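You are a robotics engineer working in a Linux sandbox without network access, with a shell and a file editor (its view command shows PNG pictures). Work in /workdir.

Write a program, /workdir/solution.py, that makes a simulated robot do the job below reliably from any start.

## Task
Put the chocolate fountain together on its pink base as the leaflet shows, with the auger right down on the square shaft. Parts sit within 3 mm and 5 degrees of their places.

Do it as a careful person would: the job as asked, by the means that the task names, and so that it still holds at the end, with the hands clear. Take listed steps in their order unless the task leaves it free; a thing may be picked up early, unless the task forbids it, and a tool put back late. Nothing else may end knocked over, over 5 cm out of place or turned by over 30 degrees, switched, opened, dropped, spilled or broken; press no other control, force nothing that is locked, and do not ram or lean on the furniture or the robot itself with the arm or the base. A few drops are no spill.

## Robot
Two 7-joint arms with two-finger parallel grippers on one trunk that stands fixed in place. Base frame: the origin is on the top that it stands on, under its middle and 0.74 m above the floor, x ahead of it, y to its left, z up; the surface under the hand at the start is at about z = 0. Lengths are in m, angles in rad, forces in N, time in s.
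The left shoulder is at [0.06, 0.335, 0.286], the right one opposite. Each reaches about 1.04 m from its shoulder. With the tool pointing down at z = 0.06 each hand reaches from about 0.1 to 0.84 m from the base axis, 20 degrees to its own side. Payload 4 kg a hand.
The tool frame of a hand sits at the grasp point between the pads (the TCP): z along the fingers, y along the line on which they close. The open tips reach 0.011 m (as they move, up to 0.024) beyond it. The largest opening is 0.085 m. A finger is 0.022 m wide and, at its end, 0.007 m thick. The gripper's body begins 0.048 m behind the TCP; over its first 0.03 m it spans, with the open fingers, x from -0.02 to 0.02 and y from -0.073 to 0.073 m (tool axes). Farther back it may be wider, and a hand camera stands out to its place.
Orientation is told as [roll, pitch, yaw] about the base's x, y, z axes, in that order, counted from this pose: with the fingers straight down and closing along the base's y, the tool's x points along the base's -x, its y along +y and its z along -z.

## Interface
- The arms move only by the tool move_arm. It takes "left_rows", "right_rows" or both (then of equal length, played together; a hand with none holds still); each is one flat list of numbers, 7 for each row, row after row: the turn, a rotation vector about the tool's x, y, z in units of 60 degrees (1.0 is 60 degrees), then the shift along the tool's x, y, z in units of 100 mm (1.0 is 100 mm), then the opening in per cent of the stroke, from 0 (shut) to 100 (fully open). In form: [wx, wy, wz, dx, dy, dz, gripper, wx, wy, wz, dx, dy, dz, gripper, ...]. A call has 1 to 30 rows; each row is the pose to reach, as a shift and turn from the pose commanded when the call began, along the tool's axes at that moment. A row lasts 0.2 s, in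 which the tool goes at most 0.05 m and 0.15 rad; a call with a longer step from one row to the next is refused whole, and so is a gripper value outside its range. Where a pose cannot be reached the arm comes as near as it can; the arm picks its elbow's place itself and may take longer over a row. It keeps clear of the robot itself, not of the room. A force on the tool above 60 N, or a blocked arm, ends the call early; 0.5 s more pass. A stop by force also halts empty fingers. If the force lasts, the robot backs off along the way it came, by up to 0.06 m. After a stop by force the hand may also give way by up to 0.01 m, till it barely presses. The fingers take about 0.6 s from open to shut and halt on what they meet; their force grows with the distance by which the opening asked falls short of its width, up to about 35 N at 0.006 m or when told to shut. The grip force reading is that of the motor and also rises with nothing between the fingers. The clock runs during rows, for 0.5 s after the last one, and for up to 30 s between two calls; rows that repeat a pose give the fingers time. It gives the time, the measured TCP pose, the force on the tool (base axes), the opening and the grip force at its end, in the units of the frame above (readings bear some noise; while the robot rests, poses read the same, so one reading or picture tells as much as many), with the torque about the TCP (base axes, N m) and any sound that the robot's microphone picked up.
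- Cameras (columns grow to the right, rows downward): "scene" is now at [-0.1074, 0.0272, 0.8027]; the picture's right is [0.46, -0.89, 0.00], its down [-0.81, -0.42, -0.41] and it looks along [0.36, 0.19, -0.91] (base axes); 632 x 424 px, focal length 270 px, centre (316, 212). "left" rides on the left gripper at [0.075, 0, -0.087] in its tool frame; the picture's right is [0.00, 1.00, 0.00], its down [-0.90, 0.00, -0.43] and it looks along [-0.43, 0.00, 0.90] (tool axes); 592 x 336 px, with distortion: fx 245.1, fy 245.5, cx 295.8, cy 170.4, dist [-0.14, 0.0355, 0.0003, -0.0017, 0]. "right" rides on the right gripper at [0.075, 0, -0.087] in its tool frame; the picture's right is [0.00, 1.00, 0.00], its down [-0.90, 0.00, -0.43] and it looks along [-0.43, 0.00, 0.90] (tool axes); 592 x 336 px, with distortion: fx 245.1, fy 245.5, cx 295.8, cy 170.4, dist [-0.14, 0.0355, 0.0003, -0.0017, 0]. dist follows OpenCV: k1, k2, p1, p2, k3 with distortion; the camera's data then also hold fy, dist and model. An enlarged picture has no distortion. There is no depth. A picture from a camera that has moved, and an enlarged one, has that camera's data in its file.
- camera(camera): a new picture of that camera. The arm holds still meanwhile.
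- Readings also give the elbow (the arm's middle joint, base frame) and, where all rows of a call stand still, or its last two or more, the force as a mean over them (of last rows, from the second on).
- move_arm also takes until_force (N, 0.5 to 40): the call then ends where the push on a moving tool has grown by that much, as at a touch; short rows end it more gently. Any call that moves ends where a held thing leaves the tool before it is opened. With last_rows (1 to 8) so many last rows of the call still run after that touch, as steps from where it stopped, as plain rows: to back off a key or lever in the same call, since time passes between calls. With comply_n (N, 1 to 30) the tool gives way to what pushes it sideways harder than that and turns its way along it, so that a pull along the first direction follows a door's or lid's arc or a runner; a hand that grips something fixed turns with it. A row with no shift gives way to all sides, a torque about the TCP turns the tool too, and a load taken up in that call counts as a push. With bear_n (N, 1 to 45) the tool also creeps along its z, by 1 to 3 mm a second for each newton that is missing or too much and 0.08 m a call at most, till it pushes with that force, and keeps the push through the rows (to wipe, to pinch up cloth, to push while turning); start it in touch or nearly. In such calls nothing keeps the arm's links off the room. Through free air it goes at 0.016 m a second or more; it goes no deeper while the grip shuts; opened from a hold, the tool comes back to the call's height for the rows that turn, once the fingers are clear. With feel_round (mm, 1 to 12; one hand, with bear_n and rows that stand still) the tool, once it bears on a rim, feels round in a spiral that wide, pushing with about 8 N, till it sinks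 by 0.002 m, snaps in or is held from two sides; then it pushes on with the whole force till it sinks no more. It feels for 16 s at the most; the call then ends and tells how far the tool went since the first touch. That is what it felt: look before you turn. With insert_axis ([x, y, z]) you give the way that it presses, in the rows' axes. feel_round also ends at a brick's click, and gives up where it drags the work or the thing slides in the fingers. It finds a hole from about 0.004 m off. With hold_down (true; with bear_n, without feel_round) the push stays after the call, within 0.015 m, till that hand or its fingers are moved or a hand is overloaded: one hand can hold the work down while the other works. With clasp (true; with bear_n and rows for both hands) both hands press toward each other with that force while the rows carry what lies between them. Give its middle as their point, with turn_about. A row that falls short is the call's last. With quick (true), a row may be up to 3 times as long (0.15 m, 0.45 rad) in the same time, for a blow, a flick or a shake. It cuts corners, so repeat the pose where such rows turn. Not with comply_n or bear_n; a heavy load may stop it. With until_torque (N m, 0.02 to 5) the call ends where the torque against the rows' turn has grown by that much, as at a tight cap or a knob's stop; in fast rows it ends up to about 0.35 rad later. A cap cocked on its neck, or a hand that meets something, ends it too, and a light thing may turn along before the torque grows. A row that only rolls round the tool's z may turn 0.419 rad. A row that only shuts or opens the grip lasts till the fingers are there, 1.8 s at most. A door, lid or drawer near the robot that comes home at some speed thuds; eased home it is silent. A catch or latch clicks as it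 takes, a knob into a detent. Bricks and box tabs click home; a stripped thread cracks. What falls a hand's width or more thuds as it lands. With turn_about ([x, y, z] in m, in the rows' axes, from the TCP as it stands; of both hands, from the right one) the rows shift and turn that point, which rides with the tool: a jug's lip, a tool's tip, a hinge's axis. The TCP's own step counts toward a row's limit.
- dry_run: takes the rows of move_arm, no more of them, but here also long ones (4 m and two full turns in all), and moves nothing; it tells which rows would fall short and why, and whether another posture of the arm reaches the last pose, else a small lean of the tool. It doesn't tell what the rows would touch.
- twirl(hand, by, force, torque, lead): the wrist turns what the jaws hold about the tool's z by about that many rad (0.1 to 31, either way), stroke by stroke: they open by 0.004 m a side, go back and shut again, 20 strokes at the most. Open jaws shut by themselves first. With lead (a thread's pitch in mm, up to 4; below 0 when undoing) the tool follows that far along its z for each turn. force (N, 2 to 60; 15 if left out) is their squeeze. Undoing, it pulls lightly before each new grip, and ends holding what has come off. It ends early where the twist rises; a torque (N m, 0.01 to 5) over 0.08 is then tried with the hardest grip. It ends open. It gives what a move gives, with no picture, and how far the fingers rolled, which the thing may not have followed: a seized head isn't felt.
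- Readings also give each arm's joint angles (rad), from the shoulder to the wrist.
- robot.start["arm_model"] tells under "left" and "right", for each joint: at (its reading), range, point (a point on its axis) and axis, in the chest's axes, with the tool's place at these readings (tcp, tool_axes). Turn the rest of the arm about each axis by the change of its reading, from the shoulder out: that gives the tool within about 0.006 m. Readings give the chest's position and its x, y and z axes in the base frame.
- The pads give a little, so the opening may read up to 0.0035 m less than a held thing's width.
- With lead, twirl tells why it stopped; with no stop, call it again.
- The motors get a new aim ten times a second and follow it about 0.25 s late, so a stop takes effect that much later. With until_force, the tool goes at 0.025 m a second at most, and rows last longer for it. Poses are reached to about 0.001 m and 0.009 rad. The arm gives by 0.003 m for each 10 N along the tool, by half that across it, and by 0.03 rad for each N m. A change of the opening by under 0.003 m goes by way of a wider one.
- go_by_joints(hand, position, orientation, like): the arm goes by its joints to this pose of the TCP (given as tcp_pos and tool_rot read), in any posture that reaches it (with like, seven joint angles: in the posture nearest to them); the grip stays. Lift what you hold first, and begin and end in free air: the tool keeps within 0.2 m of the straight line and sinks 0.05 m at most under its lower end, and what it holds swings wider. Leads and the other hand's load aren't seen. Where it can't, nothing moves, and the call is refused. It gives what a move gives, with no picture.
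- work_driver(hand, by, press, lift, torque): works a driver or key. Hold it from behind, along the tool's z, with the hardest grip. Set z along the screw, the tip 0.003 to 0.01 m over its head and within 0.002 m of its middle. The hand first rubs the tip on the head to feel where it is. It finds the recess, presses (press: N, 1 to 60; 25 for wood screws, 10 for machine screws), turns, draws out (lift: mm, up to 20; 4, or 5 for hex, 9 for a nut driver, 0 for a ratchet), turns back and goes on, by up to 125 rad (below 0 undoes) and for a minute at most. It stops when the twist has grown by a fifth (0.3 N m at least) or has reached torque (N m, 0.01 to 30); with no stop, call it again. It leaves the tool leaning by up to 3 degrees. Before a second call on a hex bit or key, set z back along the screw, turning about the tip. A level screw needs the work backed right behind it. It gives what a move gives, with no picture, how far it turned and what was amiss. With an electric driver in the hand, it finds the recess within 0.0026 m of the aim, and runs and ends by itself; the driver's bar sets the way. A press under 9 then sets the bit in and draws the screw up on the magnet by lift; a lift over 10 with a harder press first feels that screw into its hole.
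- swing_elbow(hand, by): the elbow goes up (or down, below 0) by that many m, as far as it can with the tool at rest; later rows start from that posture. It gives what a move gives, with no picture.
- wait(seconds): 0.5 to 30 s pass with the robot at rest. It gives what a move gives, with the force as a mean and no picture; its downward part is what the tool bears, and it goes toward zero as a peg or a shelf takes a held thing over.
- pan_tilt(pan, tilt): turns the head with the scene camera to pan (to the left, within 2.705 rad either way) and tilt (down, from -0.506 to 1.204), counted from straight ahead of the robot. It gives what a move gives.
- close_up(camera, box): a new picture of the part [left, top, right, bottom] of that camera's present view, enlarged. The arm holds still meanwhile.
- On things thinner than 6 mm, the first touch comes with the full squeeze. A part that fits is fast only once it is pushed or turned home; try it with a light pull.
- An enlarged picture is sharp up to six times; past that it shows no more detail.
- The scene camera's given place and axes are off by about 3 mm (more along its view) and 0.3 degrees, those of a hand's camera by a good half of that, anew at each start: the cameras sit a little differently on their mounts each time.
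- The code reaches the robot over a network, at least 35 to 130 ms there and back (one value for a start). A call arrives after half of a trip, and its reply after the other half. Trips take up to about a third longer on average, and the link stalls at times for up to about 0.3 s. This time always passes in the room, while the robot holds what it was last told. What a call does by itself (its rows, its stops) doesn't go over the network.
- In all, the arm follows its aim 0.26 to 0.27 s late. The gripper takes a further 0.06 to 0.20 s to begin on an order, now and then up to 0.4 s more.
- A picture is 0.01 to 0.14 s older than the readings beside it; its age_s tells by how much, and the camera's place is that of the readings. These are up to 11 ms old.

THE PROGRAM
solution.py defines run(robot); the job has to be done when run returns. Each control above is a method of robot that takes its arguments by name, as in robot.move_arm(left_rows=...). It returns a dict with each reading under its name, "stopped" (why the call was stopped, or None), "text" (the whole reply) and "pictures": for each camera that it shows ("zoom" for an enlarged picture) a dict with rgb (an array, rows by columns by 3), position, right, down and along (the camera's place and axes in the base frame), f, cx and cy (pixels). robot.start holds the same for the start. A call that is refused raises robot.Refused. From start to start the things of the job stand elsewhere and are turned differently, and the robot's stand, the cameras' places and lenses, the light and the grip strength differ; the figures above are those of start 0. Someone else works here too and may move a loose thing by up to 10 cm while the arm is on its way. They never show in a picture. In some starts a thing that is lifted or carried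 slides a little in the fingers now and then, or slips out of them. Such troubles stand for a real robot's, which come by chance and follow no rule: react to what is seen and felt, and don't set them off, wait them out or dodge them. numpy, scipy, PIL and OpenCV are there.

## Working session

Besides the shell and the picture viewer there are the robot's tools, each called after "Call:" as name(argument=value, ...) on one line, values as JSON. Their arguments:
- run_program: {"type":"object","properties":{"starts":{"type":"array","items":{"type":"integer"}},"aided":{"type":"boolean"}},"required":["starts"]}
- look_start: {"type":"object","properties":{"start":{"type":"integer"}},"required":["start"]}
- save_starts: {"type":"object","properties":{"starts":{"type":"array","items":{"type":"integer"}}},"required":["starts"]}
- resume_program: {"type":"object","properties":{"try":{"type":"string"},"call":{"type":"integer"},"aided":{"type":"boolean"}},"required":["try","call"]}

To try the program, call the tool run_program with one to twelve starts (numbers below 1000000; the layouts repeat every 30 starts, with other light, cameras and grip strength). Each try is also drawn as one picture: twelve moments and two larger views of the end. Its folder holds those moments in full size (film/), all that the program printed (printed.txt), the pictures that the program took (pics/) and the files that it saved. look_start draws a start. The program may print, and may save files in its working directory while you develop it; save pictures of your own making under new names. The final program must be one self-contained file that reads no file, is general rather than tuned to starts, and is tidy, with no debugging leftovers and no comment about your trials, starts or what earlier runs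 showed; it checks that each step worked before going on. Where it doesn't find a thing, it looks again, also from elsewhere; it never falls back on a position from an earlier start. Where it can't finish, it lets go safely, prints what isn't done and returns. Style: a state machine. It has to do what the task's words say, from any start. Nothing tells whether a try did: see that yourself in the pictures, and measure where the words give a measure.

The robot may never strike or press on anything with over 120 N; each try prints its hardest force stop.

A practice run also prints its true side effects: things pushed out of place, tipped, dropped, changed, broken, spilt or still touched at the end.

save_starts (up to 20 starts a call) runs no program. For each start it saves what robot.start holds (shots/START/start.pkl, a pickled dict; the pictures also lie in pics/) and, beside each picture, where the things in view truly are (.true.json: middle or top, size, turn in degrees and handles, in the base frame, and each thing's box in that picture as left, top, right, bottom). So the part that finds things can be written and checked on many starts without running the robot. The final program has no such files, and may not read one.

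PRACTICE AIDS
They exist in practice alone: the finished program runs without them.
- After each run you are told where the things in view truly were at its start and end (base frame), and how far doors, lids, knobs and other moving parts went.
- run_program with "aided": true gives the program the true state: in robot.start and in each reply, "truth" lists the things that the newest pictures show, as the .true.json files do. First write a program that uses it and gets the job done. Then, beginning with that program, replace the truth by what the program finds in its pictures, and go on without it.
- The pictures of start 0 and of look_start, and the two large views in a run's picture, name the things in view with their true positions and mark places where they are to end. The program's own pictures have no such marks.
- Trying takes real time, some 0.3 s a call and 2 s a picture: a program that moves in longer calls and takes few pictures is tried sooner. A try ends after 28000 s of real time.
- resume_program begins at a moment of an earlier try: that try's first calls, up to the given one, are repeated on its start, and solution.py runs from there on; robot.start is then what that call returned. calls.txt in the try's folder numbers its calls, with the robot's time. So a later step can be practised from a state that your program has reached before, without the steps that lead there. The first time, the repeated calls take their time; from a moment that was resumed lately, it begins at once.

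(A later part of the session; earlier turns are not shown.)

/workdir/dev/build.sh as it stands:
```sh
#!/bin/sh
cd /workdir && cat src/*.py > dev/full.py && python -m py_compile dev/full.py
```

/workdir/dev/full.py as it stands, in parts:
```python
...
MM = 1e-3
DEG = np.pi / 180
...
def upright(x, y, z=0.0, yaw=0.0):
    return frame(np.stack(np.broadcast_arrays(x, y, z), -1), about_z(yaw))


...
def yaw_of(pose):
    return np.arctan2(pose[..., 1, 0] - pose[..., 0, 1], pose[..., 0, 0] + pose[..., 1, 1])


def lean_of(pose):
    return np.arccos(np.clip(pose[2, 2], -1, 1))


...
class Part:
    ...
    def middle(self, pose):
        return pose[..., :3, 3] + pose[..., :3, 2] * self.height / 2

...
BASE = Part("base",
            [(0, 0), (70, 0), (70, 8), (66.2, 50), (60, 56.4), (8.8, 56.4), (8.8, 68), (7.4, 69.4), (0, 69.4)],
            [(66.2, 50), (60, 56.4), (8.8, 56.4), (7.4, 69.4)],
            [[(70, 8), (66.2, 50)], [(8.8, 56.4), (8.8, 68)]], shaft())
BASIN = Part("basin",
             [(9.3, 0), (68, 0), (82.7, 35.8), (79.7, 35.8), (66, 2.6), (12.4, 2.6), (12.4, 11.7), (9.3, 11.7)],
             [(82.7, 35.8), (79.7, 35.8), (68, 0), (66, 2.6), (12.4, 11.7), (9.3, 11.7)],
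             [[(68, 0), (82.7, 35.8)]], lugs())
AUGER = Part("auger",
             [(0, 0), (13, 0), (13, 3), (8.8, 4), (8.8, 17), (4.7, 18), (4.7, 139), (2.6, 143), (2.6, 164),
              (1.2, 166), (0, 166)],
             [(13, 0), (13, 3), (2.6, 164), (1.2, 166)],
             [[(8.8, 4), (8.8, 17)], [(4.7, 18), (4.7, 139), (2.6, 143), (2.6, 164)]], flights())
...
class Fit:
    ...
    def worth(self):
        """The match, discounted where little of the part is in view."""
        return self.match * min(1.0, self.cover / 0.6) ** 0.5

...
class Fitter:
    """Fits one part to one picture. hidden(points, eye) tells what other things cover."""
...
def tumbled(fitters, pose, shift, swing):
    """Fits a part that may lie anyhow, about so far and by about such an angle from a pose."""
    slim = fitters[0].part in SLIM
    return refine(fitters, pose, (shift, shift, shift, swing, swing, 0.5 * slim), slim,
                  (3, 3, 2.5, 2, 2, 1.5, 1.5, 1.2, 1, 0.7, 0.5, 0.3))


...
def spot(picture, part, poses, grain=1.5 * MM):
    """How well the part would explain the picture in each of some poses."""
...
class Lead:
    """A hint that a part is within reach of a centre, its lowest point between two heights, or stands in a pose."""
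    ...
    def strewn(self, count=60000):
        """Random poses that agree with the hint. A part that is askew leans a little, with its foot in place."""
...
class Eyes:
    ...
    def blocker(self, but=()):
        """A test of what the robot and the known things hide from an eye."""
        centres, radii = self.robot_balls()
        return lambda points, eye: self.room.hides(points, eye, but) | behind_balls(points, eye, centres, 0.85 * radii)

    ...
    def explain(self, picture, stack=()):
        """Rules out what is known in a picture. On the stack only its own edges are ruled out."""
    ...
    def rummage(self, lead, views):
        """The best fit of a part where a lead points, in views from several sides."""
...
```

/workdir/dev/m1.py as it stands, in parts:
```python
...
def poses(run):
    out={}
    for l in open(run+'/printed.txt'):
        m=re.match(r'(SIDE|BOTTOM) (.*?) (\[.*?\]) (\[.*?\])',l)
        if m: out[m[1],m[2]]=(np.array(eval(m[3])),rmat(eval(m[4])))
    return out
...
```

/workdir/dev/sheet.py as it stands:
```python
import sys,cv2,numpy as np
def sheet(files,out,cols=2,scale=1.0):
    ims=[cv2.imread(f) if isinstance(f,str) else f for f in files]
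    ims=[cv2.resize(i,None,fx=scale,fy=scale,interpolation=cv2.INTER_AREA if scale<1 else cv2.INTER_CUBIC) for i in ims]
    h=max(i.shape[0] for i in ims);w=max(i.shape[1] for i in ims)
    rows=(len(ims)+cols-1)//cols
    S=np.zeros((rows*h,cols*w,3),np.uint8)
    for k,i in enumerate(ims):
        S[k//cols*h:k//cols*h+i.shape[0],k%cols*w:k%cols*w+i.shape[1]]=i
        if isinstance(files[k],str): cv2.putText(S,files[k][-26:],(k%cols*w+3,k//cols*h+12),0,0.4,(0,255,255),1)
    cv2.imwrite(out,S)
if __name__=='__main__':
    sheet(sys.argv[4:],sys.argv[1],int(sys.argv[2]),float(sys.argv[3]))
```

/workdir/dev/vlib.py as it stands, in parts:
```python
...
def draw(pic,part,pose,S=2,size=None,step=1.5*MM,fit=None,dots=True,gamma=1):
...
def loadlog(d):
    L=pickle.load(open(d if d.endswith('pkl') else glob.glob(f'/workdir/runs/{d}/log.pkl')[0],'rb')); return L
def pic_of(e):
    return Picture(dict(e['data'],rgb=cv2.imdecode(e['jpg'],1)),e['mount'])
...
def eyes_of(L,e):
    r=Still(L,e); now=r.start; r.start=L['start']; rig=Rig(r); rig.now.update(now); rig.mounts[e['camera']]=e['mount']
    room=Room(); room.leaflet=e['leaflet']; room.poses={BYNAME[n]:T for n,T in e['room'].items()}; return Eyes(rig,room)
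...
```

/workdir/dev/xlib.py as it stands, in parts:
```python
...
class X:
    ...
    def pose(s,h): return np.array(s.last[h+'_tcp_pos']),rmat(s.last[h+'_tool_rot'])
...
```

```bash
cd /workdir; cat src/f_plan.py; cat dev/vlib.py dev/d1.py dev/p3.py
```

```text
# ---------------------------------------------------------------- planning

HOVER = 0.09         # how far behind a grasp the hand begins to reach for it
SAG = 0.017          # how far a part may slide down in the fingers
OVER = 0.03          # how far above the stack a part arrives
LANDING = 0.05       # how far above the table a part arrives that is set aside
TWIST = 100 * DEG    # the turn within which the auger's socket must meet the square shaft
REST = np.array([0, -0.3, 0, 0.85, 0, 0.95, 0])
LIFTS = (0.02, 0.04, 0.07, 0.1, 0.15, 0.25)
RISE = (0, 0.1, 0.3, 0.6)
WAY = 23             # poses on a flight


def stood_up(pose):
    return frame(pose[:3, 3], turn(unit(np.cross(pose[:3, 2], UP)) * lean_of(pose)) @ pose[:3, :3])


@dataclass
class Errand:
    """A part is to go from its start to its seat on the stack, or else aside, to stand on the table."""
    step: Step
    start: np.ndarray
    seat: np.ndarray
    stack: tuple
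    aside: bool


@dataclass
class Plan:
    """Which hand runs an errand, how it grasps the part, and its posture where it hovers before that."""
    hand: str
    errand: Errand
    cost: float = np.inf
    grasp: np.ndarray = None
    joints: np.ndarray = None
    lift: np.ndarray = None


class Planner:
    """Chooses postures and paths by trying many at random."""

    def __init__(self, rig, room):
        self.rig, self.room = rig, room
        self.random = np.random.default_rng(1)

    def postures(self, hand, tools):
        """A posture for each tool pose, from a random start, and whether it reaches the pose with room to spare."""
        arm = self.rig.arms[hand]
        seeds = self.random.normal((0, 0.5, 0, 1.6, 0, 0.9, 0), (0.5, 0.3, 0.6, 0.3, 0.9, 0.9, 1.4), (len(tools), 7))
        way = tools[:, :3, 3] - arm.foot
        seeds[:, 0] += np.arctan2(way[:, 1], way[:, 0]) * arm.axes[0, 2]
        joints, left = arm.solve(np.clip(seeds, arm.low + 0.3, arm.high - 0.3), tools, 22)
        return joints, (left < 0.002) & (arm.freedom(joints) > 0.1)

    def from_robot(self, hand, points, rested):
        """From both arms' columns and from the other arm, as it stands or at rest."""
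        tool, joints, _ = self.rig.arms[other(hand)].forward(REST if rested else self.rig.joints(other(hand)))
        corners = [joints[1], joints[3], joints[5], tool[:3, 3]]
        limbs = list(zip(corners, corners[1:], (0.065, 0.065, 0.1)))
        limbs += [(arm.foot, arm.foot + 0.3 * UP, 0.06) for arm in self.rig.arms.values()]
        return np.min([from_line(points, start, end) - radius for start, end, radius in limbs], 0)

    def clearance(self, hand, joints, opening, near=(), gone=(), rested=False):
        """The arm's least gap from room and robot, and that from the table and from the parts it works on."""
        centres, radii = self.rig.arms[hand].balls(joints, opening)
        gaps = self.room.distance(centres, near + gone)
        upper = len(radii) - LINK_BALLS // 2
        gaps[..., :upper] = np.minimum(gaps[..., :upper], self.from_robot(hand, centres[..., :upper, :], rested))
        palm = slice(PAD_BALLS, -LINK_BALLS - 2)
        folded = np.linalg.norm(centres[..., palm, None, :] - centres[..., None, upper:, :], axis=-1).min(-1)
        gaps[..., palm] = np.minimum(gaps[..., palm], folded - radii[-1])
        close = np.minimum(centres[..., 2] - self.room.floor(), self.room.from_parts(centres, near)) - radii
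        return (gaps - radii).min(-1), close[..., PAD_BALLS if near else 0:upper].min(-1)

    def gap(self, hand, joints, load=(), grasp=None):
        """The least gap of the arm, and of the part that it holds by a grasp, from all else."""
        gap = np.minimum(*self.clearance(hand, joints, self.rig.opening(hand), gone=load))
        for part in load:
            skin = carry(self.rig.arms[hand].forward(joints)[0] @ np.linalg.inv(grasp), part.skin)
            gaps = self.room.distance(skin, load), self.from_robot(hand, skin, False), skin[..., 2]
            gap = np.minimum(gap, np.min(gaps, (0, -1)))
        return gap

    def route(self, hand, goal, *load):
        """Postures between which the arm can go straight in its joints, from where it is to the goal."""
        arm, ends = self.rig.arms[hand], np.array([self.rig.joints(hand), goal])
        raised = [arm.solve(ends, shifted(arm.forward(ends)[0], rise * UP), 8)[0] for rise in (0.06, 0.15, 0.28)]
        weights = self.random.dirichlet((1, 1, 0.7), 40)
        between = weights @ np.vstack([ends, REST]) + self.random.normal(0, 0.25, (40, 7))
        nodes = np.vstack(raised + [between])
        nodes = np.vstack([ends, nodes[(arm.freedom(nodes) > 0.05) & (self.gap(hand, nodes, *load) > 0.01)]])
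        lengths = np.linalg.norm((nodes[:, None] - nodes) * (1, 1, 0.7, 0.8, 0.4, 0.5, 0.2), axis=-1) + 0.1
        start_gap, goal_gap = self.gap(hand, ends, *load) - 0.003

        @lru_cache(None)
        def gaps(one, two):
            share = np.linspace(0, 1, int(lengths[one, two] / 0.03) + 2)[:, None]
            return self.gap(hand, nodes[one] + share * (nodes[two] - nodes[one]), *load)

        def free(one, two, margin):
            gone = np.linspace(0, lengths[one, two], len(gaps(one, two)))
            rise = min(0.1, 4 * margin) * gone
            needed = np.minimum(start_gap + rise if one == 0 else margin, goal_gap + rise[::-1] if two == 1 else margin)
            return (gaps(one, two) >= np.minimum(needed, margin)).all()

        for margin in (0.045, 0.025, 0.01, 0.004):
            costs = lengths.copy()
            for _ in range(120):
                before = shortest_path(costs, indices=0, return_predecessors=True)[1]
                if before[1] < 0:
                    break
                path = [1]
                while path[0] != 0:
                    path.insert(0, before[path[0]])
                blocked = next((leg for leg in zip(path, path[1:]) if not free(*leg, margin)), None)
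                if blocked is None:
                    return nodes[path]
                costs[blocked] = 0
        return None

    def way_out(self, hand, goal):
        """The last pose on the straight way to a goal before the arm would come too close to something."""
        tools = blend(self.rig.tool(hand), goal, np.linspace(0, 1, 10))
        postures = self.rig.arms[hand].track(self.rig.joints(hand)[None], tools[None])[0][0]
        gaps = self.clearance(hand, postures, self.rig.opening(hand), gone=PARTS)[0]
        return tools[np.logical_and.accumulate(gaps >= min(gaps[0], 0.004) - 0.003)][-1]

    def views(self, hand, point, ranges, slants=(0, 40), count=600):
        """Free postures whose camera sees a point from these ranges and slants; their cameras' poses and costs."""
        draw = self.random.uniform
        tilt = draw(-10, 50, count) * DEG
        axes = about_z(draw(-np.pi, np.pi, count)) @ turn(np.multiply.outer(tilt, (0, 1, 0))) @ FINGERS_DOWN
        sight = unit(np.stack([draw(-0.4, 0.4, count), draw(-0.35, -0.05, count), np.ones(count)], -1))
        eyes = frame(axes=axes) @ self.rig.lenses[hand]
        way = (eyes[:, :3, :3] @ sight[..., None])[..., 0]
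        eyes[:, :3, 3] = point - way * draw(*ranges, (count, 1))
        slant = np.arccos(-way[:, 2]) / DEG
        eyes = eyes[(slant > slants[0]) & (slant < slants[1])]
        arm, tools = self.rig.arms[hand], eyes @ np.linalg.inv(self.rig.lenses[hand])
        here = self.rig.joints(hand)
        near, left = arm.solve(np.tile(here, (len(tools), 1)), tools, 22)
        joints, fine = self.postures(hand, tools)
        joints, eyes = np.vstack([near, joints]), np.vstack([eyes, eyes])
        fine = np.append((left < 0.002) & (arm.freedom(near) > 0.1), fine)
        joints, eyes = joints[fine], eyes[fine]
        costs = 3 * dread(self.gap(hand, joints) - 0.015, 0.04) + dread(arm.freedom(joints), 0.4)
        costs += 0.3 * np.linalg.norm((joints - here) * (1, 1, 1, 1, 0.7, 0.7, 0.3), axis=1)
        fine = np.isfinite(costs)
        return joints[fine], eyes[fine], costs[fine]

    def flights(self, hand, errand, start, count):
        """Random paths of an upright part: lifted, carried in a bow round the shoulder, raised to above the stack."""
        foot, share, normal = self.rig.arms[hand].foot, np.linspace(0, 1, WAY), self.random.normal
        one, two = (complex(*(pose[:3, 3] - foot)[:2]) for pose in (start, errand.seat))
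        turns = (np.angle(two) - np.angle(one)) * share
        bows = normal(0, (0.09, 0.04), (count, 2)) * self.random.choice((0.1, 0.6, 1), (count, 1))
        track = (np.interp(share, (0, 1), (abs(one), abs(two))) * np.exp(1j * (np.angle(one) + turns))
                 + 1j * np.exp(1j * np.angle(two - one)) * (bows @ np.sin(np.outer((1, 2), np.pi * share))))
        near = np.clip(1 - (abs(track - two) - errand.step.part.radius - BASIN.radius - 0.015) / 0.08, 0, 1)
        lifts = self.random.choice(LIFTS, (count, 1), p=(0.35, 0.25, 0.15, 0.1, 0.08, 0.07))
        heights = lifts + np.maximum(errand.step.entry * MM + OVER - lifts, 0) * near
        sweeps = turns * self.random.random((count, 1)) + normal(0, 0.9, (count, 1)) * share
        way = frame(foot + polar(abs(track), np.angle(track), heights), about_z(sweeps) @ start[:3, :3])
        return np.concatenate([shifted(start, (heights[:, :1] * RISE)[..., None] * UP), way], 1)

    def exposure(self, part, flights):
        """The cost of carrying a part high, far, or over other things."""
        places = flights[:, -WAY:, :3, 3]
        gaps = self.room.distance(places * (1, 1, 0) + 0.02 * UP, (part,)) - part.radius
        lengths = np.linalg.norm(np.diff(places[..., :2], axis=1), axis=-1)
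        return (lengths * (1 + 8 * np.clip(1 - gaps[:, 1:] / 0.03, 0, 1))).sum(1) + 15 * places[..., 2].mean(1)

    def deliveries(self, hand, errand, joints, grasp, start):
        """Draws a flight for each posture and grasp, and tells what each costs up to the hand's retreat."""
        arm, step, part = self.rig.arms[hand], errand.step, errand.step.part
        flights = self.flights(hand, errand, start, len(joints))
        drops = np.outer(step.seat * MM - flights[:, -1, 2, 3], np.linspace(0.2, 1, 5))
        down = shifted(flights[:, -1:], drops[..., None] * UP)
        twists = upright(0, 0, 0, TWIST * np.sin(np.linspace(0, np.pi, 17 * (part is AUGER))))
        tools = np.concatenate([flights, down, down[:, -1:] @ twists], 1) @ grasp[:, None]
        retreats = backed(tools[:, -1:], np.array([0.5, 1]) * HOVER)
        postures, fine = arm.track(joints, np.concatenate([tools, retreats], 1))
        strides = np.diff(postures, axis=1) * (1, 1, 1, 1, 1, 1, 0.4)
        rough = (arm.strain(postures) + 0.12 * np.linalg.norm(strides, axis=-1).sum(1)
                 + 3 * np.maximum(abs(strides).max((1, 2)) - 0.3, 0) + self.exposure(part, flights))
        costs = np.full(len(joints), np.inf)
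        best = np.array([index for index in np.argsort(rough) if fine[index] and np.isfinite(rough[index])])
        for batch in (best[first:first + 40] for first in range(0, len(best), 40)):
            if costs.min() < rough[batch[0]] + 0.3:
                break
            far, close = self.clearance(hand, postures[batch], step.width * MM + 0.008, errand.stack, (part,), True)
            skin = carry(flights[batch, -WAY:], part.skin - SAG * UP * (part.skin[:, 2:] < 2 * MM))
            load = np.minimum(self.room.distance(skin, errand.stack + (part,)), self.from_robot(hand, skin, True))
            costs[batch] = (rough[batch] + 4 * dread(far.min(1) - 0.003, 0.03) + dread(close.min(1), 0.008)
                            + 4 * dread(load.min((1, 2)) - 0.008, 0.03)
                            + dread(self.room.from_parts(skin, errand.stack).min((1, 2)) - 0.006, 0.006))
        return flights, costs

    def landings(self, hand, errand, grasp):
        """Draws a way of standing the part on the table for each grasp. Gives the postures above it, and the costs."""
        arm, step, part, count = self.rig.arms[hand], errand.step, errand.step.part, len(grasp)
        places = grid((0.15, self.room.ends[0] + 0.15), (0.55, self.room.ends[1] - 0.15), 0.02)
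        reach = np.min([np.linalg.norm(places - arm.foot, axis=1) for arm in self.rig.arms.values()], 0)
        way = np.linalg.norm(places[:, :2] - errand.seat[:2, 3], axis=1)
        costs = (4 * dread(self.room.distance(places + 0.02 * UP, (part,)) - part.radius - 0.02, 0.1)
                 + 4 * dread(reach - 0.2, 0.15) + 3 * abs(way - 0.27))
        odds = np.exp(-2 * costs)
        drawn = self.random.choice(len(places), count, p=odds / odds.sum())
        most = 95 if lean_of(errand.start) > 140 * DEG else step.steady
        leans = self.random.uniform(-0.2, 1, count).clip(0) * most
        tipped = turn(unit(np.cross(UP, grasp[:, :3, 2])) * leans[:, None] * DEG)
        axes = about_z(self.random.uniform(-np.pi, np.pi, count)) @ tipped
        tools = frame(places[drawn] - UP * (axes[:, 2] @ part.skin.T).min(1)[:, None], axes) @ grasp
        joints, fine = self.postures(hand, shifted(tools, LANDING * UP))
        postures, tracked = arm.track(joints, backed(tools[:, None], np.linspace(0, HOVER, 3)))
        far, close = self.clearance(hand, np.hstack([joints[:, None], postures]), step.spread, (), (part,), True)
        costs = (costs[drawn] + leans / 40 + 3 * (leans > step.steady) + arm.strain(postures)
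                 + 4 * dread(far.min(1) - 0.005, 0.03) + dread(close.min(1) + 0.002, 0.012))
        return joints, np.where(fine & tracked, costs, np.inf)

    def lifts(self, hand, errand, joints, grasp):
        """Draws a way of lifting the part from where it lies for each posture and grasp, and tells what each costs."""
        arm, step, part, start = self.rig.arms[hand], errand.step, errand.step.part, errand.start
        skin = carry(start, part.skin)
        threaded = np.linalg.norm(part.middle(start)[:2] - errand.seat[:2, 3]) < 0.02
        lifts = self.random.normal(0, 0.06, (len(joints), 3)) * self.random.choice((0, not threaded), (len(joints), 1))
        lifts[:, 2] = max(0.1, threaded * (step.entry * MM + 0.03 - skin[:, 2].min()))
        ways = lifts[:, None] * np.array([0.05, 0.12, 0.25, 0.4, 0.6, 0.8, 1])[:, None]
        postures, fine = arm.track(joints, shifted((start @ grasp)[:, None], ways))
        far, close = self.clearance(hand, postures, step.width * MM, errand.stack, (part,), True)
        load = self.room.distance(skin + ways[:, :, None], (part,)).min(-1)
        return lifts, np.where(fine, dread(np.minimum(far, close).min(1), 0.01) + arm.strain(postures)
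                               + np.clip(1 - load / 0.004, 0, 1).sum(1) + 3 * np.hypot(*lifts.T[:2]), np.inf)

    def holds(self, errand, count):
        """Random grasps of the part where the hand has room, and what speaks against each."""
        step, part, draw = errand.step, errand.step.part, self.random.uniform
        least, best, most = np.array(step.tilts) * DEG
        tilts = np.where(draw(size=count) < 0.3, best, draw(least, most, count))
        yaws = draw(-np.pi, np.pi, count)
        yaws -= wrap(yaws, part.period) if part is BASIN else 0
        grasp, costs = grasps(step, yaws, tilts), 1.2 * abs(tilts - best)
        if lean_of(errand.start) > 40 * DEG:
            up, count = errand.start[2, :3], 5 * count
            yaws = np.arctan2(up[1], up[0]) + self.random.normal(0, 0.25 / max(np.hypot(*up[:2]), 0.1), count)
            tilts, bites = lean_of(errand.start) + draw(-1.3, 1.3, count), draw(0.003, 0.014, count)
            grasp = pinches(step, yaws, tilts, bites) @ upright(0, 0, 0, np.pi * (draw(size=count) < 0.5))
            flush = part.distance(carry(grasp, hand_balls(step.width * MM)[:PAD_BALLS, :3])).min(1) > 2.5 * MM
            grasp, costs = grasp[flush], 1.4 - 100 * bites[flush]
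        balls = np.vstack([hand_balls(step.spread), hand_balls(step.width * MM)[:PAD_BALLS]])
        for back in (0, 0.012, 0.024, 0.04):
            centres = carry(backed(errand.start @ grasp, back), balls[:, :3])
            things, table = (np.array([self.room.distance(centres, (part,)), centres[..., 2]]) - balls[:, 3]).min(-1)
            costs = costs + dread(things - MM, 0.01) + dread(table, 0.005)
            free = np.flatnonzero(np.isfinite(costs))[:700]
            grasp, costs = grasp[free], costs[free]
        return grasp, costs

    def fetch(self, hand, errand, count):
        """The best way that this hand has of grasping the part such that it can also deliver it."""
        arm, step, plan = self.rig.arms[hand], errand.step, Plan(hand, errand)
        grasp, costs = self.holds(errand, count)
        joints, fine = self.postures(hand, errand.start @ grasp)
        if not fine.any():
            return plan
        grasp, costs = grasp[fine], costs[fine]
        postures, fine = arm.track(joints[fine], backed((errand.start @ grasp)[:, None], np.linspace(0, HOVER, 4)))
        far, close = self.clearance(hand, postures, step.spread, (step.part,) + errand.stack * errand.aside, (), True)
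        costs += 4 * dread(far.min(1) - 0.002, 0.03) + dread(close.min(1), 0.008) + arm.strain(postures)
        costs[~fine] = np.inf
        if not np.isfinite(costs).any():
            return plan
        odds = np.exp(costs.min() - costs)
        drawn = self.random.choice(len(costs), count, p=odds / odds.sum())
        grasp, postures, costs, lifts = grasp[drawn], postures[drawn], costs[drawn], np.zeros((count, 3))
        if errand.aside:
            lifts, effort = self.lifts(hand, errand, postures[:, 0], grasp)
            costs += effort + self.landings(hand, errand, np.repeat(grasp, 4, 0))[1].reshape(-1, 4).min(1)
        else:
            costs += self.deliveries(hand, errand, postures[:, 0], grasp, errand.start)[1]
        best = costs.argmin()
        return Plan(hand, errand, costs[best], grasp[best], postures[best, -1], lifts[best])

    def delivery(self, hand, errand, grasp):
        """The best flight for the part that the hand has just taken, or None."""
        start = self.rig.tool(hand) @ np.linalg.inv(grasp)
        for count in (500, 1500):
            joints = np.tile(self.rig.joints(hand), (count, 1))
            flights, costs = self.deliveries(hand, errand, joints, np.tile(grasp, (count, 1, 1)), start)
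            if np.isfinite(costs.min()):
                return flights[costs.argmin()]
        return None

    def landing(self, hand, errand, grasp):
        """The best postures from which to set down the part that the hand holds."""
        joints, costs = self.landings(hand, errand, np.tile(grasp, (2500, 1, 1)))
        costs += 0.15 * np.linalg.norm(joints - self.rig.joints(hand), axis=1)
        return joints[np.argsort(costs)[:min(4, np.isfinite(costs).sum())]]


import sys,pickle,time,json,glob
sys.path.insert(0,'/workdir/dev')
from full import *
from sheet import sheet
np.set_printoptions(precision=3,suppress=True,linewidth=170)
NAMES={'fountain base':BASE,'fountain basin':BASIN,'fountain auger':AUGER,'fountain tower':TOWER,'large fountain tier':LARGE,'middle fountain tier':MIDDLE,'small fountain tier':SMALL,'fountain crown':CROWN,'auger stabiliser':STABILISER}
def nothing(p,e): return np.zeros(len(p),bool)
def tpose(t): return upright(t['centre'][0],t['centre'][1],0,t['yaw']*DEG)
def draw(pic,part,pose,S=2,size=None,step=1.5*MM,fit=None,dots=True,gamma=1):
    pts,ways,rib=part.edges(carry(np.linalg.inv(pose),pic.eye[None])[0],step)
    px=pic.project(carry(pose,pts))
    lo=px.min(0)-8; hi=px.max(0)+8
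    if size: S=size/(hi-lo).max()
    M=np.array([[S,0,-lo[0]*S],[0,S,-lo[1]*S]])
    im=cv2.warpAffine(np.ascontiguousarray(pic.rgb[:,:,::-1]),M,tuple(((hi-lo)*S).astype(int).tolist()),flags=cv2.INTER_CUBIC)
    if gamma!=1: im=(255*(im/255.)**(1/gamma)).astype(np.uint8)
    if dots:
        for p,r in zip((px-lo)*S,rib): cv2.circle(im,tuple((p*16).astype(int).tolist()),10,(0,255,255) if r else (0,0,255),-1,cv2.LINE_AA,4)
    return im
def label(im,s,y=12):
    cv2.putText(im,s,(3,y),0,.42,(0,0,0),3); cv2.putText(im,s,(3,y),0,.42,(255,255,255),1); return im
_init=Picture.__init__
def _keep(s,d,m): _init(s,d,m); s.rgb=d['rgb']
Picture.__init__=_keep
def layout(s):
    T={}
    for c in ('left','right','scene'):
        for t in json.load(open(f'/workdir/shots/{s}/pics/000_{c}.true.json'))['things']:
            if t['centre'][0]<.8: T[t['name']]=t
    return T
def emulate(L,box):
    W=L['whole']; l,t,r,b=box; k=632/(r-l); H=round((b-t)*k); out=np.zeros((H,632,3),np.uint8)
    for T in L['tiles']:
        m=T['f']/W['f']; s=k/m; rgb=T['rgb']
        if s<.9: rgb=cv2.GaussianBlur(rgb,(0,0),.55/s)
        ox=(W['cx']-l)*k-T['cx']*s+(s-1)/2; oy=(W['cy']-t)*k-T['cy']*s+(s-1)/2
        M=np.array([[s,0,ox],[0,s,oy]]); im=cv2.warpAffine(rgb,M,(632,H),borderMode=cv2.BORDER_REPLICATE)
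        mask=cv2.warpAffine(np.ones(rgb.shape[:2],np.uint8)*255,M,(632,H))>60; out[mask]=im[mask]
    return dict(W,rgb=out,f=W['f']*k,cx=(W['cx']-l)*k,cy=(W['cy']-t)*k)
class Replay:
    def __init__(s,L): s.L=L; s.start=dict(L['now'],arm_model=L['start']['arm_model'],pictures=dict(L['start']['pictures'],scene=L['whole'])); s.n=0
    def close_up(s,camera,box): s.n+=1; return {'pictures':{'zoom':emulate(s.L,box)}}
    def camera(s,camera): return {'pictures':{'scene':s.L['whole']}}
BYNAME={p.name:p for p in PARTS}
def loadlog(d):
    L=pickle.load(open(d if d.endswith('pkl') else glob.glob(f'/workdir/runs/{d}/log.pkl')[0],'rb')); return L
def pic_of(e):
    return Picture(dict(e['data'],rgb=cv2.imdecode(e['jpg'],1)),e['mount'])
class Still:
    def __init__(s,L,e): s.start=dict(L['start'],**e['now']); s.e=e
    def close_up(s,camera,box): return {'pictures':{'zoom':dict(s.e['data'],rgb=cv2.imdecode(s.e['jpg'],1))}}
def eyes_of(L,e):
    r=Still(L,e); now=r.start; r.start=L['start']; rig=Rig(r); rig.now.update(now); rig.mounts[e['camera']]=e['mount']
    room=Room(); room.leaflet=e['leaflet']; room.poses={BYNAME[n]:T for n,T in e['room'].items()}; return Eyes(rig,room)
def show(L,ks,size=400,out='/workdir/pics/a.png',cols=3,dots=True):
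    ims=[]
    for k in ks:
        e=L['pics'][k]; ims.append(label(draw(pic_of(e),BYNAME[e['part']],e['pose'],size=size,gamma=1.3,dots=dots),f"{k} {e['tag']} {e['part']} {e['match']:.2f}"))
    sheet(ims,out,cols)
from vlib import *
def drops():
    out=[]
    for f in sorted(glob.glob('/workdir/runs/*/drops.pkl')):
        for k,D in enumerate(pickle.load(open(f,'rb'))): D['id']=f.split('/')[-2].replace('_start','s')+f'.{k}'; out.append(D)
    return out
if __name__=='__main__':
    ims=[]
    for i,D in enumerate(drops()):
        t=D['truth']; print(i,D['id'],D['part'],len(D['stack']),(D['at'][:3,3]*1000).round(),t['centre'],t['tilt'],t['yaw'],len(D['hands']))
        if len(D['zooms'])>1 and (t['tilt']>5 or t['foot_top_z'][0]>.01):
            im=cv2.imdecode(D['zooms'][1]['jpg'],1)[:,:,::-1]; ims.append(label(cv2.resize(im[:,104:528],(300,300),interpolation=cv2.INTER_AREA),f"{i} {D['part']} {t['tilt']}"))
    sheet(ims,'/workdir/pics/a.png',5)
from vlib import *
class FakeRig:
    def __init__(s,st):
        s.arms={h:Arm(st['arm_model'][h],st['chest position']) for h in HANDS}; s.q={h:REST.copy() for h in HANDS}
    def joints(s,h): return s.q[h]
    o=.085
    def opening(s,h): return s.o
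    def tool(s,h): return s.arms[h].forward(s.q[h])[0]
def setup(s):
    st=pickle.load(open(f'/workdir/shots/{s}/start.pkl','rb')); T=layout(s); rig=FakeRig(st); room=Room()
    room.leaflet=tpose(T['leaflet']); room.poses={p:tpose(T[n]) for n,p in NAMES.items() if n in T}; room.floor=lambda:0
    ys=[p[1,3] for p in room.poses.values()]; mid=(max(ys)+min(ys))/2; room.ends=(min(mid-.6,-.4),max(.4,mid+.6)); room.far=.73
    return rig,room,Planner(rig,room)
def rest(part,lean,x,y,yaw,spin=0):
    R=about_z(yaw)@turn((0,lean*DEG,0))@about_z(spin); P=frame((0,0,0),R); P=shifted(P,-part.middle(P)*(1,1,0)+(x,y,-carry(P,part.skin)[:,2].min())); return P
if __name__=='__main__':
  mode=sys.argv[1]; rng=np.random.default_rng(0)
  for s in map(int,sys.argv[2:]):
    rig,room,pl=setup(s); stack=(BASE,); B=room.poses[BASE]; out=[]; t=time.time()
    for step in STEPS:
        part=step.part; seat=shifted(B,UP*step.seat*MM)
        if part not in room.poses: room.poses[part]=seat; stack+=(part,); out.append('-'); continue
        if mode!='n':
            lean={'l':{AUGER:90,TOWER:92.5,CROWN:78,STABILISER:115},'f':{SMALL:180,CROWN:180}}[mode].get(part)
            if lean is None: room.poses[part]=seat; stack+=(part,); continue
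            old=room.poses[part]
            for _ in range(100):
                m=old[:2,3]+(B[:2,3]-old[:2,3])*rng.random()+rng.normal(0,.06,2); P=rest(part,lean,*m,rng.uniform(0,7))
                if room.distance(carry(P,part.skin),(part,)).min()>.003: break
            room.poses[part]=P
        e=Errand(step,room.poses[part],seat,stack,mode!='n')
        ps=[pl.fetch(h,e,600) for h in HANDS]; p=min(ps,key=lambda p:p.cost)
        if np.isfinite(p.cost):
            q,_=rig.arms[p.hand].solve(p.joints,shifted(e.start@p.grasp,p.lift),15); rig.q[p.hand]=q; rig.o=step.width*MM
            if mode=='n':
                F=pl.delivery(p.hand,e,p.grasp)
                if F is None: out.append(f'{p.cost:.1f}NODELIV')
                else:
                    m=part.middle(F[-WAY:]); g=room.distance(m*(1,1,0)+.02*UP,stack+(part,))-part.radius
                    out.append(f"{p.cost:4.1f}/h{F[-WAY,2,3]*1000:3.0f}/o{(g[1:]<0).sum():2}")
            else:
                J=pl.landing(p.hand,e,p.grasp); r=None
                for k,g in enumerate(J):
                    r=pl.route(p.hand,g,(part,),p.grasp)
                    if r is not None: break
                out.append(f"{p.cost:4.1f}/t{180-lean_of(p.grasp)/DEG:.0f}/v{180-lean_of(e.start@p.grasp)/DEG:.0f}/"+('NOROUTE%d'%len(J) if r is None else f"l{lean_of(rig.arms[p.hand].forward(g)[0]@np.linalg.inv(p.grasp))/DEG:.0f}/r{k}.{len(r)}"))
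            rig.q[p.hand]=REST.copy(); rig.o=.085
        else: out.append('NOPLAN'+str(part.middle(e.start)[:2]))
        room.poses[part]=seat; stack+=(part,)
    print(f'{s:2}',' '.join(out),f'{time.time()-t:.0f}s',flush=True)
```

```bash
cd /workdir; sh dev/build.sh; tail -32 runs/032_start91/log.txt | cut -c1-260; cat > dev/k4.py <<'E'
from vlib import *
np.set_printoptions(precision=1)
L=loadlog('032_start91')
es=[L['pics'][k] for k in (104,105,106)]
t=es[0]['truth']; print(t)
views=[]
for e in es:
    cam=e['camera']
    # find the hand that took it
    E=eyes_of(L,e); E.room.ends=(-.6,.6); E.room.far=.73
    stack=(BASE,BASIN)
    views.append((E.explain(pic_of(e),stack),E.blocker()))
seat=upright(*E.room.poses[BASIN][:2,3],.0694)
for i in range(3):
    t0=time.time()
    lead=Lead(0.5, AUGER, AUGER.middle(seat), 0.02, (seat[2, 3],) * 2, askew=True)
    f=E.rummage(lead,views); print(f'{time.time()-t0:.0f}s m{f.match:.2f} c{f.cover:.2f} w{f.worth():.2f}',AUGER.middle(f.pose)*1000,lean_of(f.pose)/DEG,f.pose[:3,3]*1000,seat[:3,3]*1000)
E
cd dev; python k4.py
```

```text
   [393] standing left auger NONE m0.17 c0.38 dz0.0 [189.84 496.95  -0.02] y-34 l0.0 T[303, 121, 152] z69 y-83 l0
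   [394] standing left auger NONE m0.05 c1.00 dz0.0 [101.92 380.94  -0.06] y112 l0.0 T[303, 121, 152] z69 y-83 l0
   scan left left: ['auger'] []
   scan left left: ['auger'] []
   scan right left: ['auger'] []
   [395] standing right auger NONE m0.13 c0.98 dz0.0 [  97.4  -301.44    0.04] y-111 l0.0 T[303, 121, 152] z69 y-83 l0
   [396] standing right auger NONE m0.04 c0.97 dz0.0 [  68.58 -288.18   -0.1 ] y49 l0.0 T[303, 121, 152] z69 y-83 l0
   scan right left: ['auger'] ['auger 0.36 [ 200.2  -405.62   13.  ]']
   scan right left: ['auger'] ['auger 0.34 [635.16 -66.84  13.  ]']
   scan left left: ['auger'] []
   [397] standing right auger NONE m0.14 c0.83 dz0.0 [  98.76 -125.1     0.01] y165 l0.0 T[303, 121, 152] z69 y-83 l0
   [398] standing right auger NONE m0.23 c1.00 dz0.0 [138.61  57.26  -0.04] y-19 l0.0 T[303, 121, 152] z69 y-83 l0
   scan right left: ['auger'] []
   scan right left: ['auger'] ['auger 0.46 [464.64 -27.93  13.  ]']
   [399, 400, 401] rummage auger lead 0.46 [464.64 -27.93  13.  ] m0.16 c0.10 mid [473.49 -30.19   7.36] l92 T[303, 121, 152] z69 y-83 l0
   [402, 403, 404] rummage auger lead 0.46 [464.64 -27.93  13.  ] m0.23 c0.06 mid [475.41 -37.86  15.77] l100 T[303, 121, 152] z69 y-83 l0
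   [405, 406, 407] rummage auger lead 0.46 [464.64 -27.93  13.  ] m0.07 c0.46 mid [479.44 -59.37  61.88] l45 T[303, 121, 152] z69 y-83 l0
   [408] standing right auger m0.42 c0.90 dz0.5 [ 329.85 -389.08    0.01] y-128 l0.0 T[303, 121, 152] z69 y-83 l0
   scan right left: ['auger'] ['auger 1.42 [ 329.85 -389.08   83.01]', 'auger 0.37 [ 338.87 -408.46   83.  ]']
   [409] standing right auger NONE m0.27 c0.89 dz0.0 [ 314.84 -371.08   -0.03] y-160 l0.0 T[303, 121, 152] z69 y-83 l0
#968 t2695 cpu1558 find auger left
   GIVEUP GiveUp('not found: auger') Traceback (most recent call last):
  File "solution.py", line 2094, in run
    state = state()
  File "solution.py", line 2183, in w
    o=fn(s,*a)
  File "solution.py", line 1820, in find
    raise GiveUp("not found: " + ", ".join(part.name for part in self.room.missing()))
<run_path>.GiveUp: not found: auger

#970 t2705 cpu1558 abandon auger left
END 970 calls 445 pics cpu 1558.1360159479998
{'name': 'fountain auger', 'centre': [0.297, 0.112, 0.152], 'size': [0.026, 0.026, 0.166], 'yaw': -83.0, 'tilt': 8, 'foot_top_z': [0.068, 0.237]}
11s m0.23 c0.99 w0.23 [296.7 111.9 165.1] 8.831453367319847 [304.7 121.8  83.1] [304.6 122.2  69.4]
7s m0.27 c0.94 w0.27 [299.5 114.6 140.4] 7.853512165842359 [306.5 123.6  58.2] [304.6 122.2  69.4]
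7s m0.22 c0.92 w0.22 [299.2 113.1 137.6] 8.250530072161647 [306.2 122.7  55.5] [304.6 122.2  69.4]
```

```bash
cd /workdir/dev; cat st3.py; timeout 500 python p6.py 0 3 11
```

```text
import glob,re,sys,numpy as np,collections
D=collections.defaultdict(list); odd=[]
for f in sorted(sum([glob.glob(f'/workdir/runs/{a}*/log.txt') for a in sys.argv[1:]],[])):
    L=open(f).read().split('\n'); cal={}; bt=None; state=''; nom=None
    for l in L:
        if l.startswith('#'): state=l.split()[3]
        m=re.search(r'\] standing (left|right) base .*T\[(.*?)\]',l)
        if m: bt=np.array(m[2].split(','),float)[:2]
        m=re.search(r'cal (\w+) \d \[.*?\] \[(.*?)\]',l)
        if m: cal[m[1]]=np.array(m[2].split(),float)[:2]-bt
        m=re.search(r'nominal \[(.*?)\].*mid \[(.*?)\] T\[(.*?)\] z(-?\d+) y\S+ l(\d+)',l)
        if m and state=='bring': nom=[np.array(m[k].replace(',',' ').split(),float) for k in (1,2,3)]+[int(m[5])]
        m=re.search(r'\[(\d+)\] held (\w+) (\w+).* m([\d.]+) .*dz(\S+) \[(.*?)\]',l)
        if m and state=='align' and nom and m[2] in cal:
            h=np.array(m[6].split(),float); t=nom[2][:2]+cal[m[2]]; sl=nom[1][2]-nom[2][2]
            en=nom[1][:2]-t; eh=h[:2]+(nom[1]-nom[0])[:2]-t
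            if abs(sl)>2.5 or nom[3]>1 or float(m[4])<.4: odd.append(f"{f.split('/')[3]} [{m[1]}] {m[3]} slide {sl:.0f} found {nom[0][2]-h[2]:.0f} l{nom[3]} m{m[4]} en{np.linalg.norm(en):.1f} eh{np.linalg.norm(eh):.1f}")
            else: D[m[3]].append((np.linalg.norm(en),np.linalg.norm(eh),np.linalg.norm((en+eh)/2),float(m[4]),nom[0][2]-h[2]-sl))
for k,v in D.items():
    v=np.array(v); print(k,len(v),'nominal rms %.2f max %.1f | held rms %.2f max %.1f | mean rms %.2f max %.1f'%tuple(x for i in range(3) for x in (np.sqrt((v[:,i]**2).mean()),v[:,i].max())),'m5%% %.2f'%np.percentile(v[:,3],5),'false slides',(abs(v[:,4])>2.5).sum())
print('\n'.join(odd))
3 tower c4.2 h 20 mean104 len438 gap69
11 auger c4.9 h150 mean150 len329 gap46 | tower c3.6 h 20 mean 68 len632 gap31
```

```bash
cd /workdir/dev; cat > k5.py <<'E'
exec(open('k4.py').read().split('for i in range(3)')[0])
lead=Lead(0.5, AUGER, AUGER.middle(seat), 0.02, (seat[2, 3],) * 2, askew=True)
poses=lead.strewn(600000)
sc=np.mean([spot(p,AUGER,poses,1.5*MM) for p,_ in views],0)
ims=[]
for k in np.argsort(-sc)[:6]:
    P=poses[k]
    fitters=[Fitter(p,AUGER,P,h) for p,h in views]
    f=tumbled(fitters,P,.002,.05)
    print(sc[k].round(2),AUGER.middle(P)*1000,lean_of(P)/DEG,yaw_of(P)/DEG,'->',f'm{f.match:.2f}',AUGER.middle(f.pose)*1000,lean_of(f.pose)/DEG,yaw_of(f.pose)/DEG)
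    if not ims: ims=[draw(p,AUGER,f.pose,size=450,gamma=1.3) for p,_ in views]+[draw(p,AUGER,f.pose,size=450,gamma=1.3,dots=False) for p,_ in views]
sheet(ims,'/workdir/pics/a.png',3)
E
python k5.py
```

```text
{'name': 'fountain auger', 'centre': [0.297, 0.112, 0.152], 'size': [0.026, 0.026, 0.166], 'yaw': -83.0, 'tilt': 8, 'foot_top_z': [0.068, 0.237]}
0.26 [297.5 112.8 151.6] 8.191774281466051 -55.10645031102869 -> m0.23 [297.9 112.9 152.7] 8.36762255318599 -37.745807113245476
0.26 [297.9 111.8 151.5] 8.555001058216765 -56.800048589191825 -> m0.22 [297.9 113.  151.9] 8.255426343124169 -57.78684515931598
0.26 [298.2 111.3 151.4] 8.773600899530393 -67.3840968723395 -> m0.24 [297.6 111.3 151.9] 8.326182921406222 -77.11193118477962
0.26 [298.1 112.  151.5] 8.390211995813546 -53.757270772973 -> m0.22 [297.9 113.  151.8] 8.255416783862417 -58.041227139113865
0.26 [298.3 111.9 151.5] 8.366852297275713 -52.877892816737145 -> m0.23 [298.  112.9 151.9] 8.313526244267974 -52.158925918740955
0.25 [297.8 112.6 151.6] 8.120967953052155 -67.22086224898213 -> m0.23 [297.9 113.  151.9] 8.260126246111756 -55.74465352173733
```

View /workdir/pics/a.png

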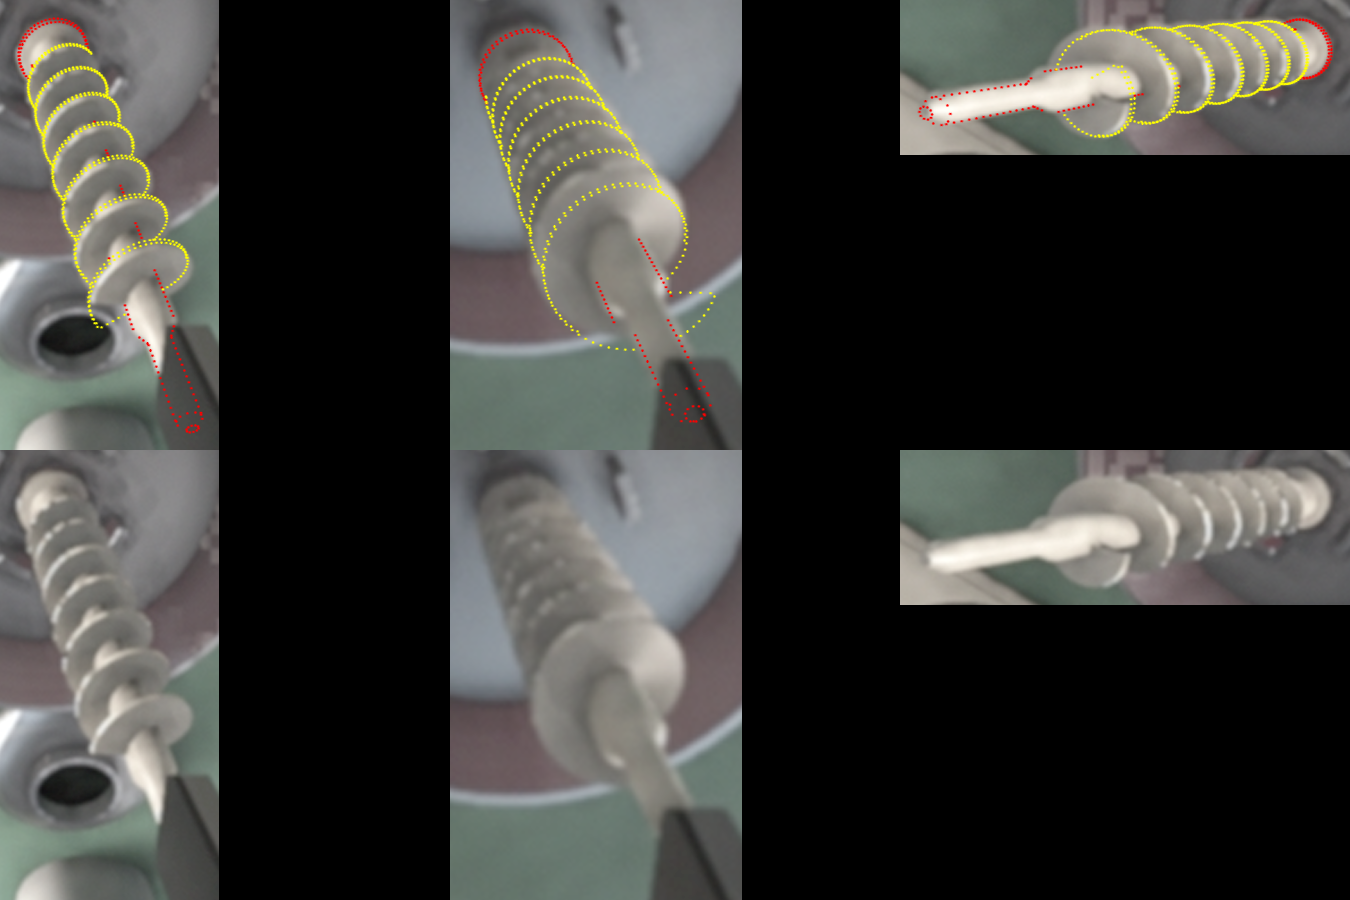

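```bash
cd /workdir; grep -n "auger" runs/032_start91/log.txt | grep -v "standing .* NONE" | sed -n 1,200p | cut -c1-200 | awk 'NR>22' | head -70
```

```text
104:   [68] refit right auger m0.54 c1.00 dz0.0 [308.49 524.03  14.4 ] y46 l90.5 T[284, 446, 13] z-5 y-18 l90
105:   [69] refit right auger m0.62 c1.00 dz0.0 [308.71 523.73  15.31] y55 l90.8 T[284, 446, 13] z-5 y-18 l90
106:#151 t381 cpu210 take auger right
108:#152 t383 cpu210 remove auger right
109:   [70] held right auger m0.68 c0.91 dz-0.0 [288.63 528.31 115.42] y55 l90.8 T[264, 450, 114] z96 y-18 l90
111:#157 t397 cpu213 set_down auger right
112:   [71] held right auger m0.59 c0.91 dz-0.5 [290.31 -80.44  49.46] y-70 l0.2 T[290, -80, 132] z49 y-92 l1
117:   [72] standing right auger m0.55 c1.00 dz0.0 [291.57 -81.23   0.02] y-85 l0.0 T[291, -80, 83] z0 y-97 l0
118:#163 t406 cpu215 prepare auger right
119:   plan auger  at103 slack30 left cost 3.35 tilt 0
120:#164 t406 cpu220 gauge auger left
122:#170 t423 cpu221 approach auger left
123:   [74] standing left auger m0.58 c1.00 dz0.4 [291.6  -80.45   0.03] y-58 l0.0 T[291, -80, 83] z0 y-97 l0
124:   [75] standing left auger m0.58 c1.00 dz1.1 [291.81 -80.55   0.05] y-64 l0.0 T[291, -80, 83] z0 y-97 l0
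125:#178 t436 cpu223 take auger left
128:#180 t439 cpu225 bring auger left
130:#181 t448 cpu227 align auger left
131:   [77] held left auger m0.44 c0.99 dz0.3 [304.28 122.48  99.35] y-106 l0.3 T[303, 124, 182] z99 y-103 l0
133:#183 t448 cpu229 insert auger left
140:#189 t462 cpu229 ease auger left
144:#192 t470 cpu229 release auger left
145:#194 t474 cpu229 verify auger left
146:   [79] standing left auger m0.65 c1.00 dz0.7 [304.45 121.65  69.41] y-80 l0.0 T[303, 123, 152] z69 y-82 l0
147:#195 t474 cpu230 prepare auger left
167:   !! MOVED auger [0.303, 0.123, 0.152] -> [0.302, 0.12, 0.152] 2
169:   !! MOVED auger [0.302, 0.12, 0.152] -> [0.3, 0.116, 0.152] 6
171:   !! MOVED auger [0.3, 0.116, 0.152] -> [0.298, 0.113, 0.152] 8
241:#290 t632 cpu245 find auger left
254:   scan scene left: ['auger', 'tower'] ['tower 1.51 [332.89 -62.89  77.49]', 'tower 1.36 [313.62 -61.31  77.57]', 'auger 0.35 [160.97 392.72  83.  ]', 'tower 0.35 [-47.59 678.3   24.7 ]', 'auger 0
256:   !! MOVED auger [0.296, 0.113, 0.152] -> [0.296, 0.11, 0.153] 10
257:   [104, 105, 106] rummage auger lead 0.39 [303.9  122.09  78.2 ] m0.24 c0.99 mid [320.69  89.16 153.32] l41 T[297, 112, 152] z68 y-83 l8
258:   [107, 108, 109] rummage auger lead 0.39 [303.9  122.09  78.2 ] m0.28 c0.94 mid [284.86  52.29 152.32] l144 T[297, 112, 152] z68 y-83 l8
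259:   [110, 111, 112] rummage auger lead 0.39 [303.9  122.09  78.2 ] m0.27 c0.99 mid [341.    72.12 122.51] l140 T[297, 112, 152] z68 y-83 l8
260:   [113] refit left auger NONE m0.07 c1.00 dz0.0 [259.29  94.64 219.33] y167 l143.9 T[297, 112, 152] z68 y-83 l8
261:   [114, 115, 116] rummage auger lead 0.39 [320.37 -47.96  83.  ] m0.15 c0.57 mid [323.39 -74.95  89.66] l174 T[297, 112, 152] z68 y-83 l8
262:   [117, 118, 119] rummage auger lead 0.39 [320.37 -47.96  83.  ] m0.15 c0.56 mid [320.2  -67.7   88.83] l6 T[297, 112, 152] z68 y-83 l8
263:   [120, 121, 122] rummage auger lead 0.39 [320.37 -47.96  83.  ] m0.22 c0.55 mid [323.08 -74.68  93.59] l6 T[297, 112, 152] z68 y-83 l8
264:   [123, 124, 125] rummage auger lead 0.35 [160.97 392.72  83.  ] m0.14 c0.96 mid [132.09 373.31  80.33] l41 T[297, 112, 152] z68 y-83 l8
265:   [126, 127, 128] rummage auger lead 0.35 [160.97 392.72  83.  ] m0.12 c0.93 mid [131.39 366.41  78.12] l42 T[297, 112, 152] z68 y-83 l8
266:   [129, 130, 131] rummage auger lead 0.35 [160.97 392.72  83.  ] m0.14 c0.94 mid [130.81 365.6   76.32] l40 T[297, 112, 152] z68 y-83 l8
267:#343 t814 cpu437 search auger left
268:   scan left left: ['auger'] []
271:   scan right left: ['auger'] []
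272:   scan left left: ['auger'] ['auger 0.37 [268.73 -68.47  13.  ]']
273:   scan right left: ['auger'] []
277:   scan left left: ['auger'] ['auger 0.33 [ 66.46 456.15  83.  ]']
281:   scan right left: ['auger'] []
282:   scan left left: ['auger'] []
284:   scan right left: ['auger'] []
287:   scan right left: ['auger'] []
291:   scan left left: ['auger'] ['auger 0.38 [-66.4  204.91  13.  ]']
294:   scan right left: ['auger'] ['auger 0.38 [  74.53 -196.92   83.  ]']
297:   scan left left: ['auger'] []
299:   scan left left: ['auger'] ['auger 0.50 [62.93  0.67 83.  ]']
300:   [151, 152, 153] rummage auger lead 0.50 [62.93  0.67 83.  ] m0.21 c1.00 mid [63.61  7.08 73.58] l18 T[297, 112, 152] z68 y-83 l8
301:   [154, 155, 156] rummage auger lead 0.50 [62.93  0.67 83.  ] m0.19 c1.00 mid [63.88  2.61 75.06] l161 T[297, 112, 152] z68 y-83 l8
302:   [157, 158, 159] rummage auger lead 0.50 [62.93  0.67 83.  ] m0.20 c1.00 mid [62.96 11.13 79.68] l19 T[297, 112, 152] z68 y-83 l8
306:   scan right left: ['auger'] []
307:#443 t1095 cpu568 find auger left
319:   scan scene left: ['auger'] ['auger 0.34 [160.83 391.93  83.  ]']
320:   [174, 175, 176] rummage auger lead 0.39 [303.9  122.09  78.2 ] m0.26 c0.94 mid [274.88 126.41 170.03] l44 T[297, 112, 152] z68 y-83 l8
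321:   [177, 178, 179] rummage auger lead 0.39 [303.9  122.09  78.2 ] m0.26 c0.95 mid [271.57 129.92 165.26] l45 T[297, 112, 152] z68 y-83 l8
322:   [180, 181, 182] rummage auger lead 0.39 [303.9  122.09  78.2 ] m0.26 c0.99 mid [251.41 150.93 136.63] l135 T[297, 112, 152] z68 y-83 l8
323:   [183] refit left auger NONE m0.11 c1.00 dz0.0 [231.03 169.82 107.5 ] y-1 l45.2 T[297, 112, 152] z68 y-83 l8
324:   [184, 185, 186] rummage auger lead 0.34 [160.83 391.93  83.  ] m0.15 c1.00 mid [116.09 376.87  87.85] l31 T[297, 112, 152] z68 y-83 l8
325:   [187, 188, 189] rummage auger lead 0.34 [160.83 391.93  83.  ] m0.13 c1.00 mid [117.68 368.06  66.5 ] l152 T[297, 112, 152] z68 y-83 l8
326:   [190, 191, 192] rummage auger lead 0.34 [160.83 391.93  83.  ] m0.15 c0.98 mid [113.57 369.29  75.69] l31 T[297, 112, 152] z68 y-83 l8
327:#478 t1203 cpu683 search auger left
328:   scan left left: ['auger'] []
329:   scan right left: ['auger'] []
```

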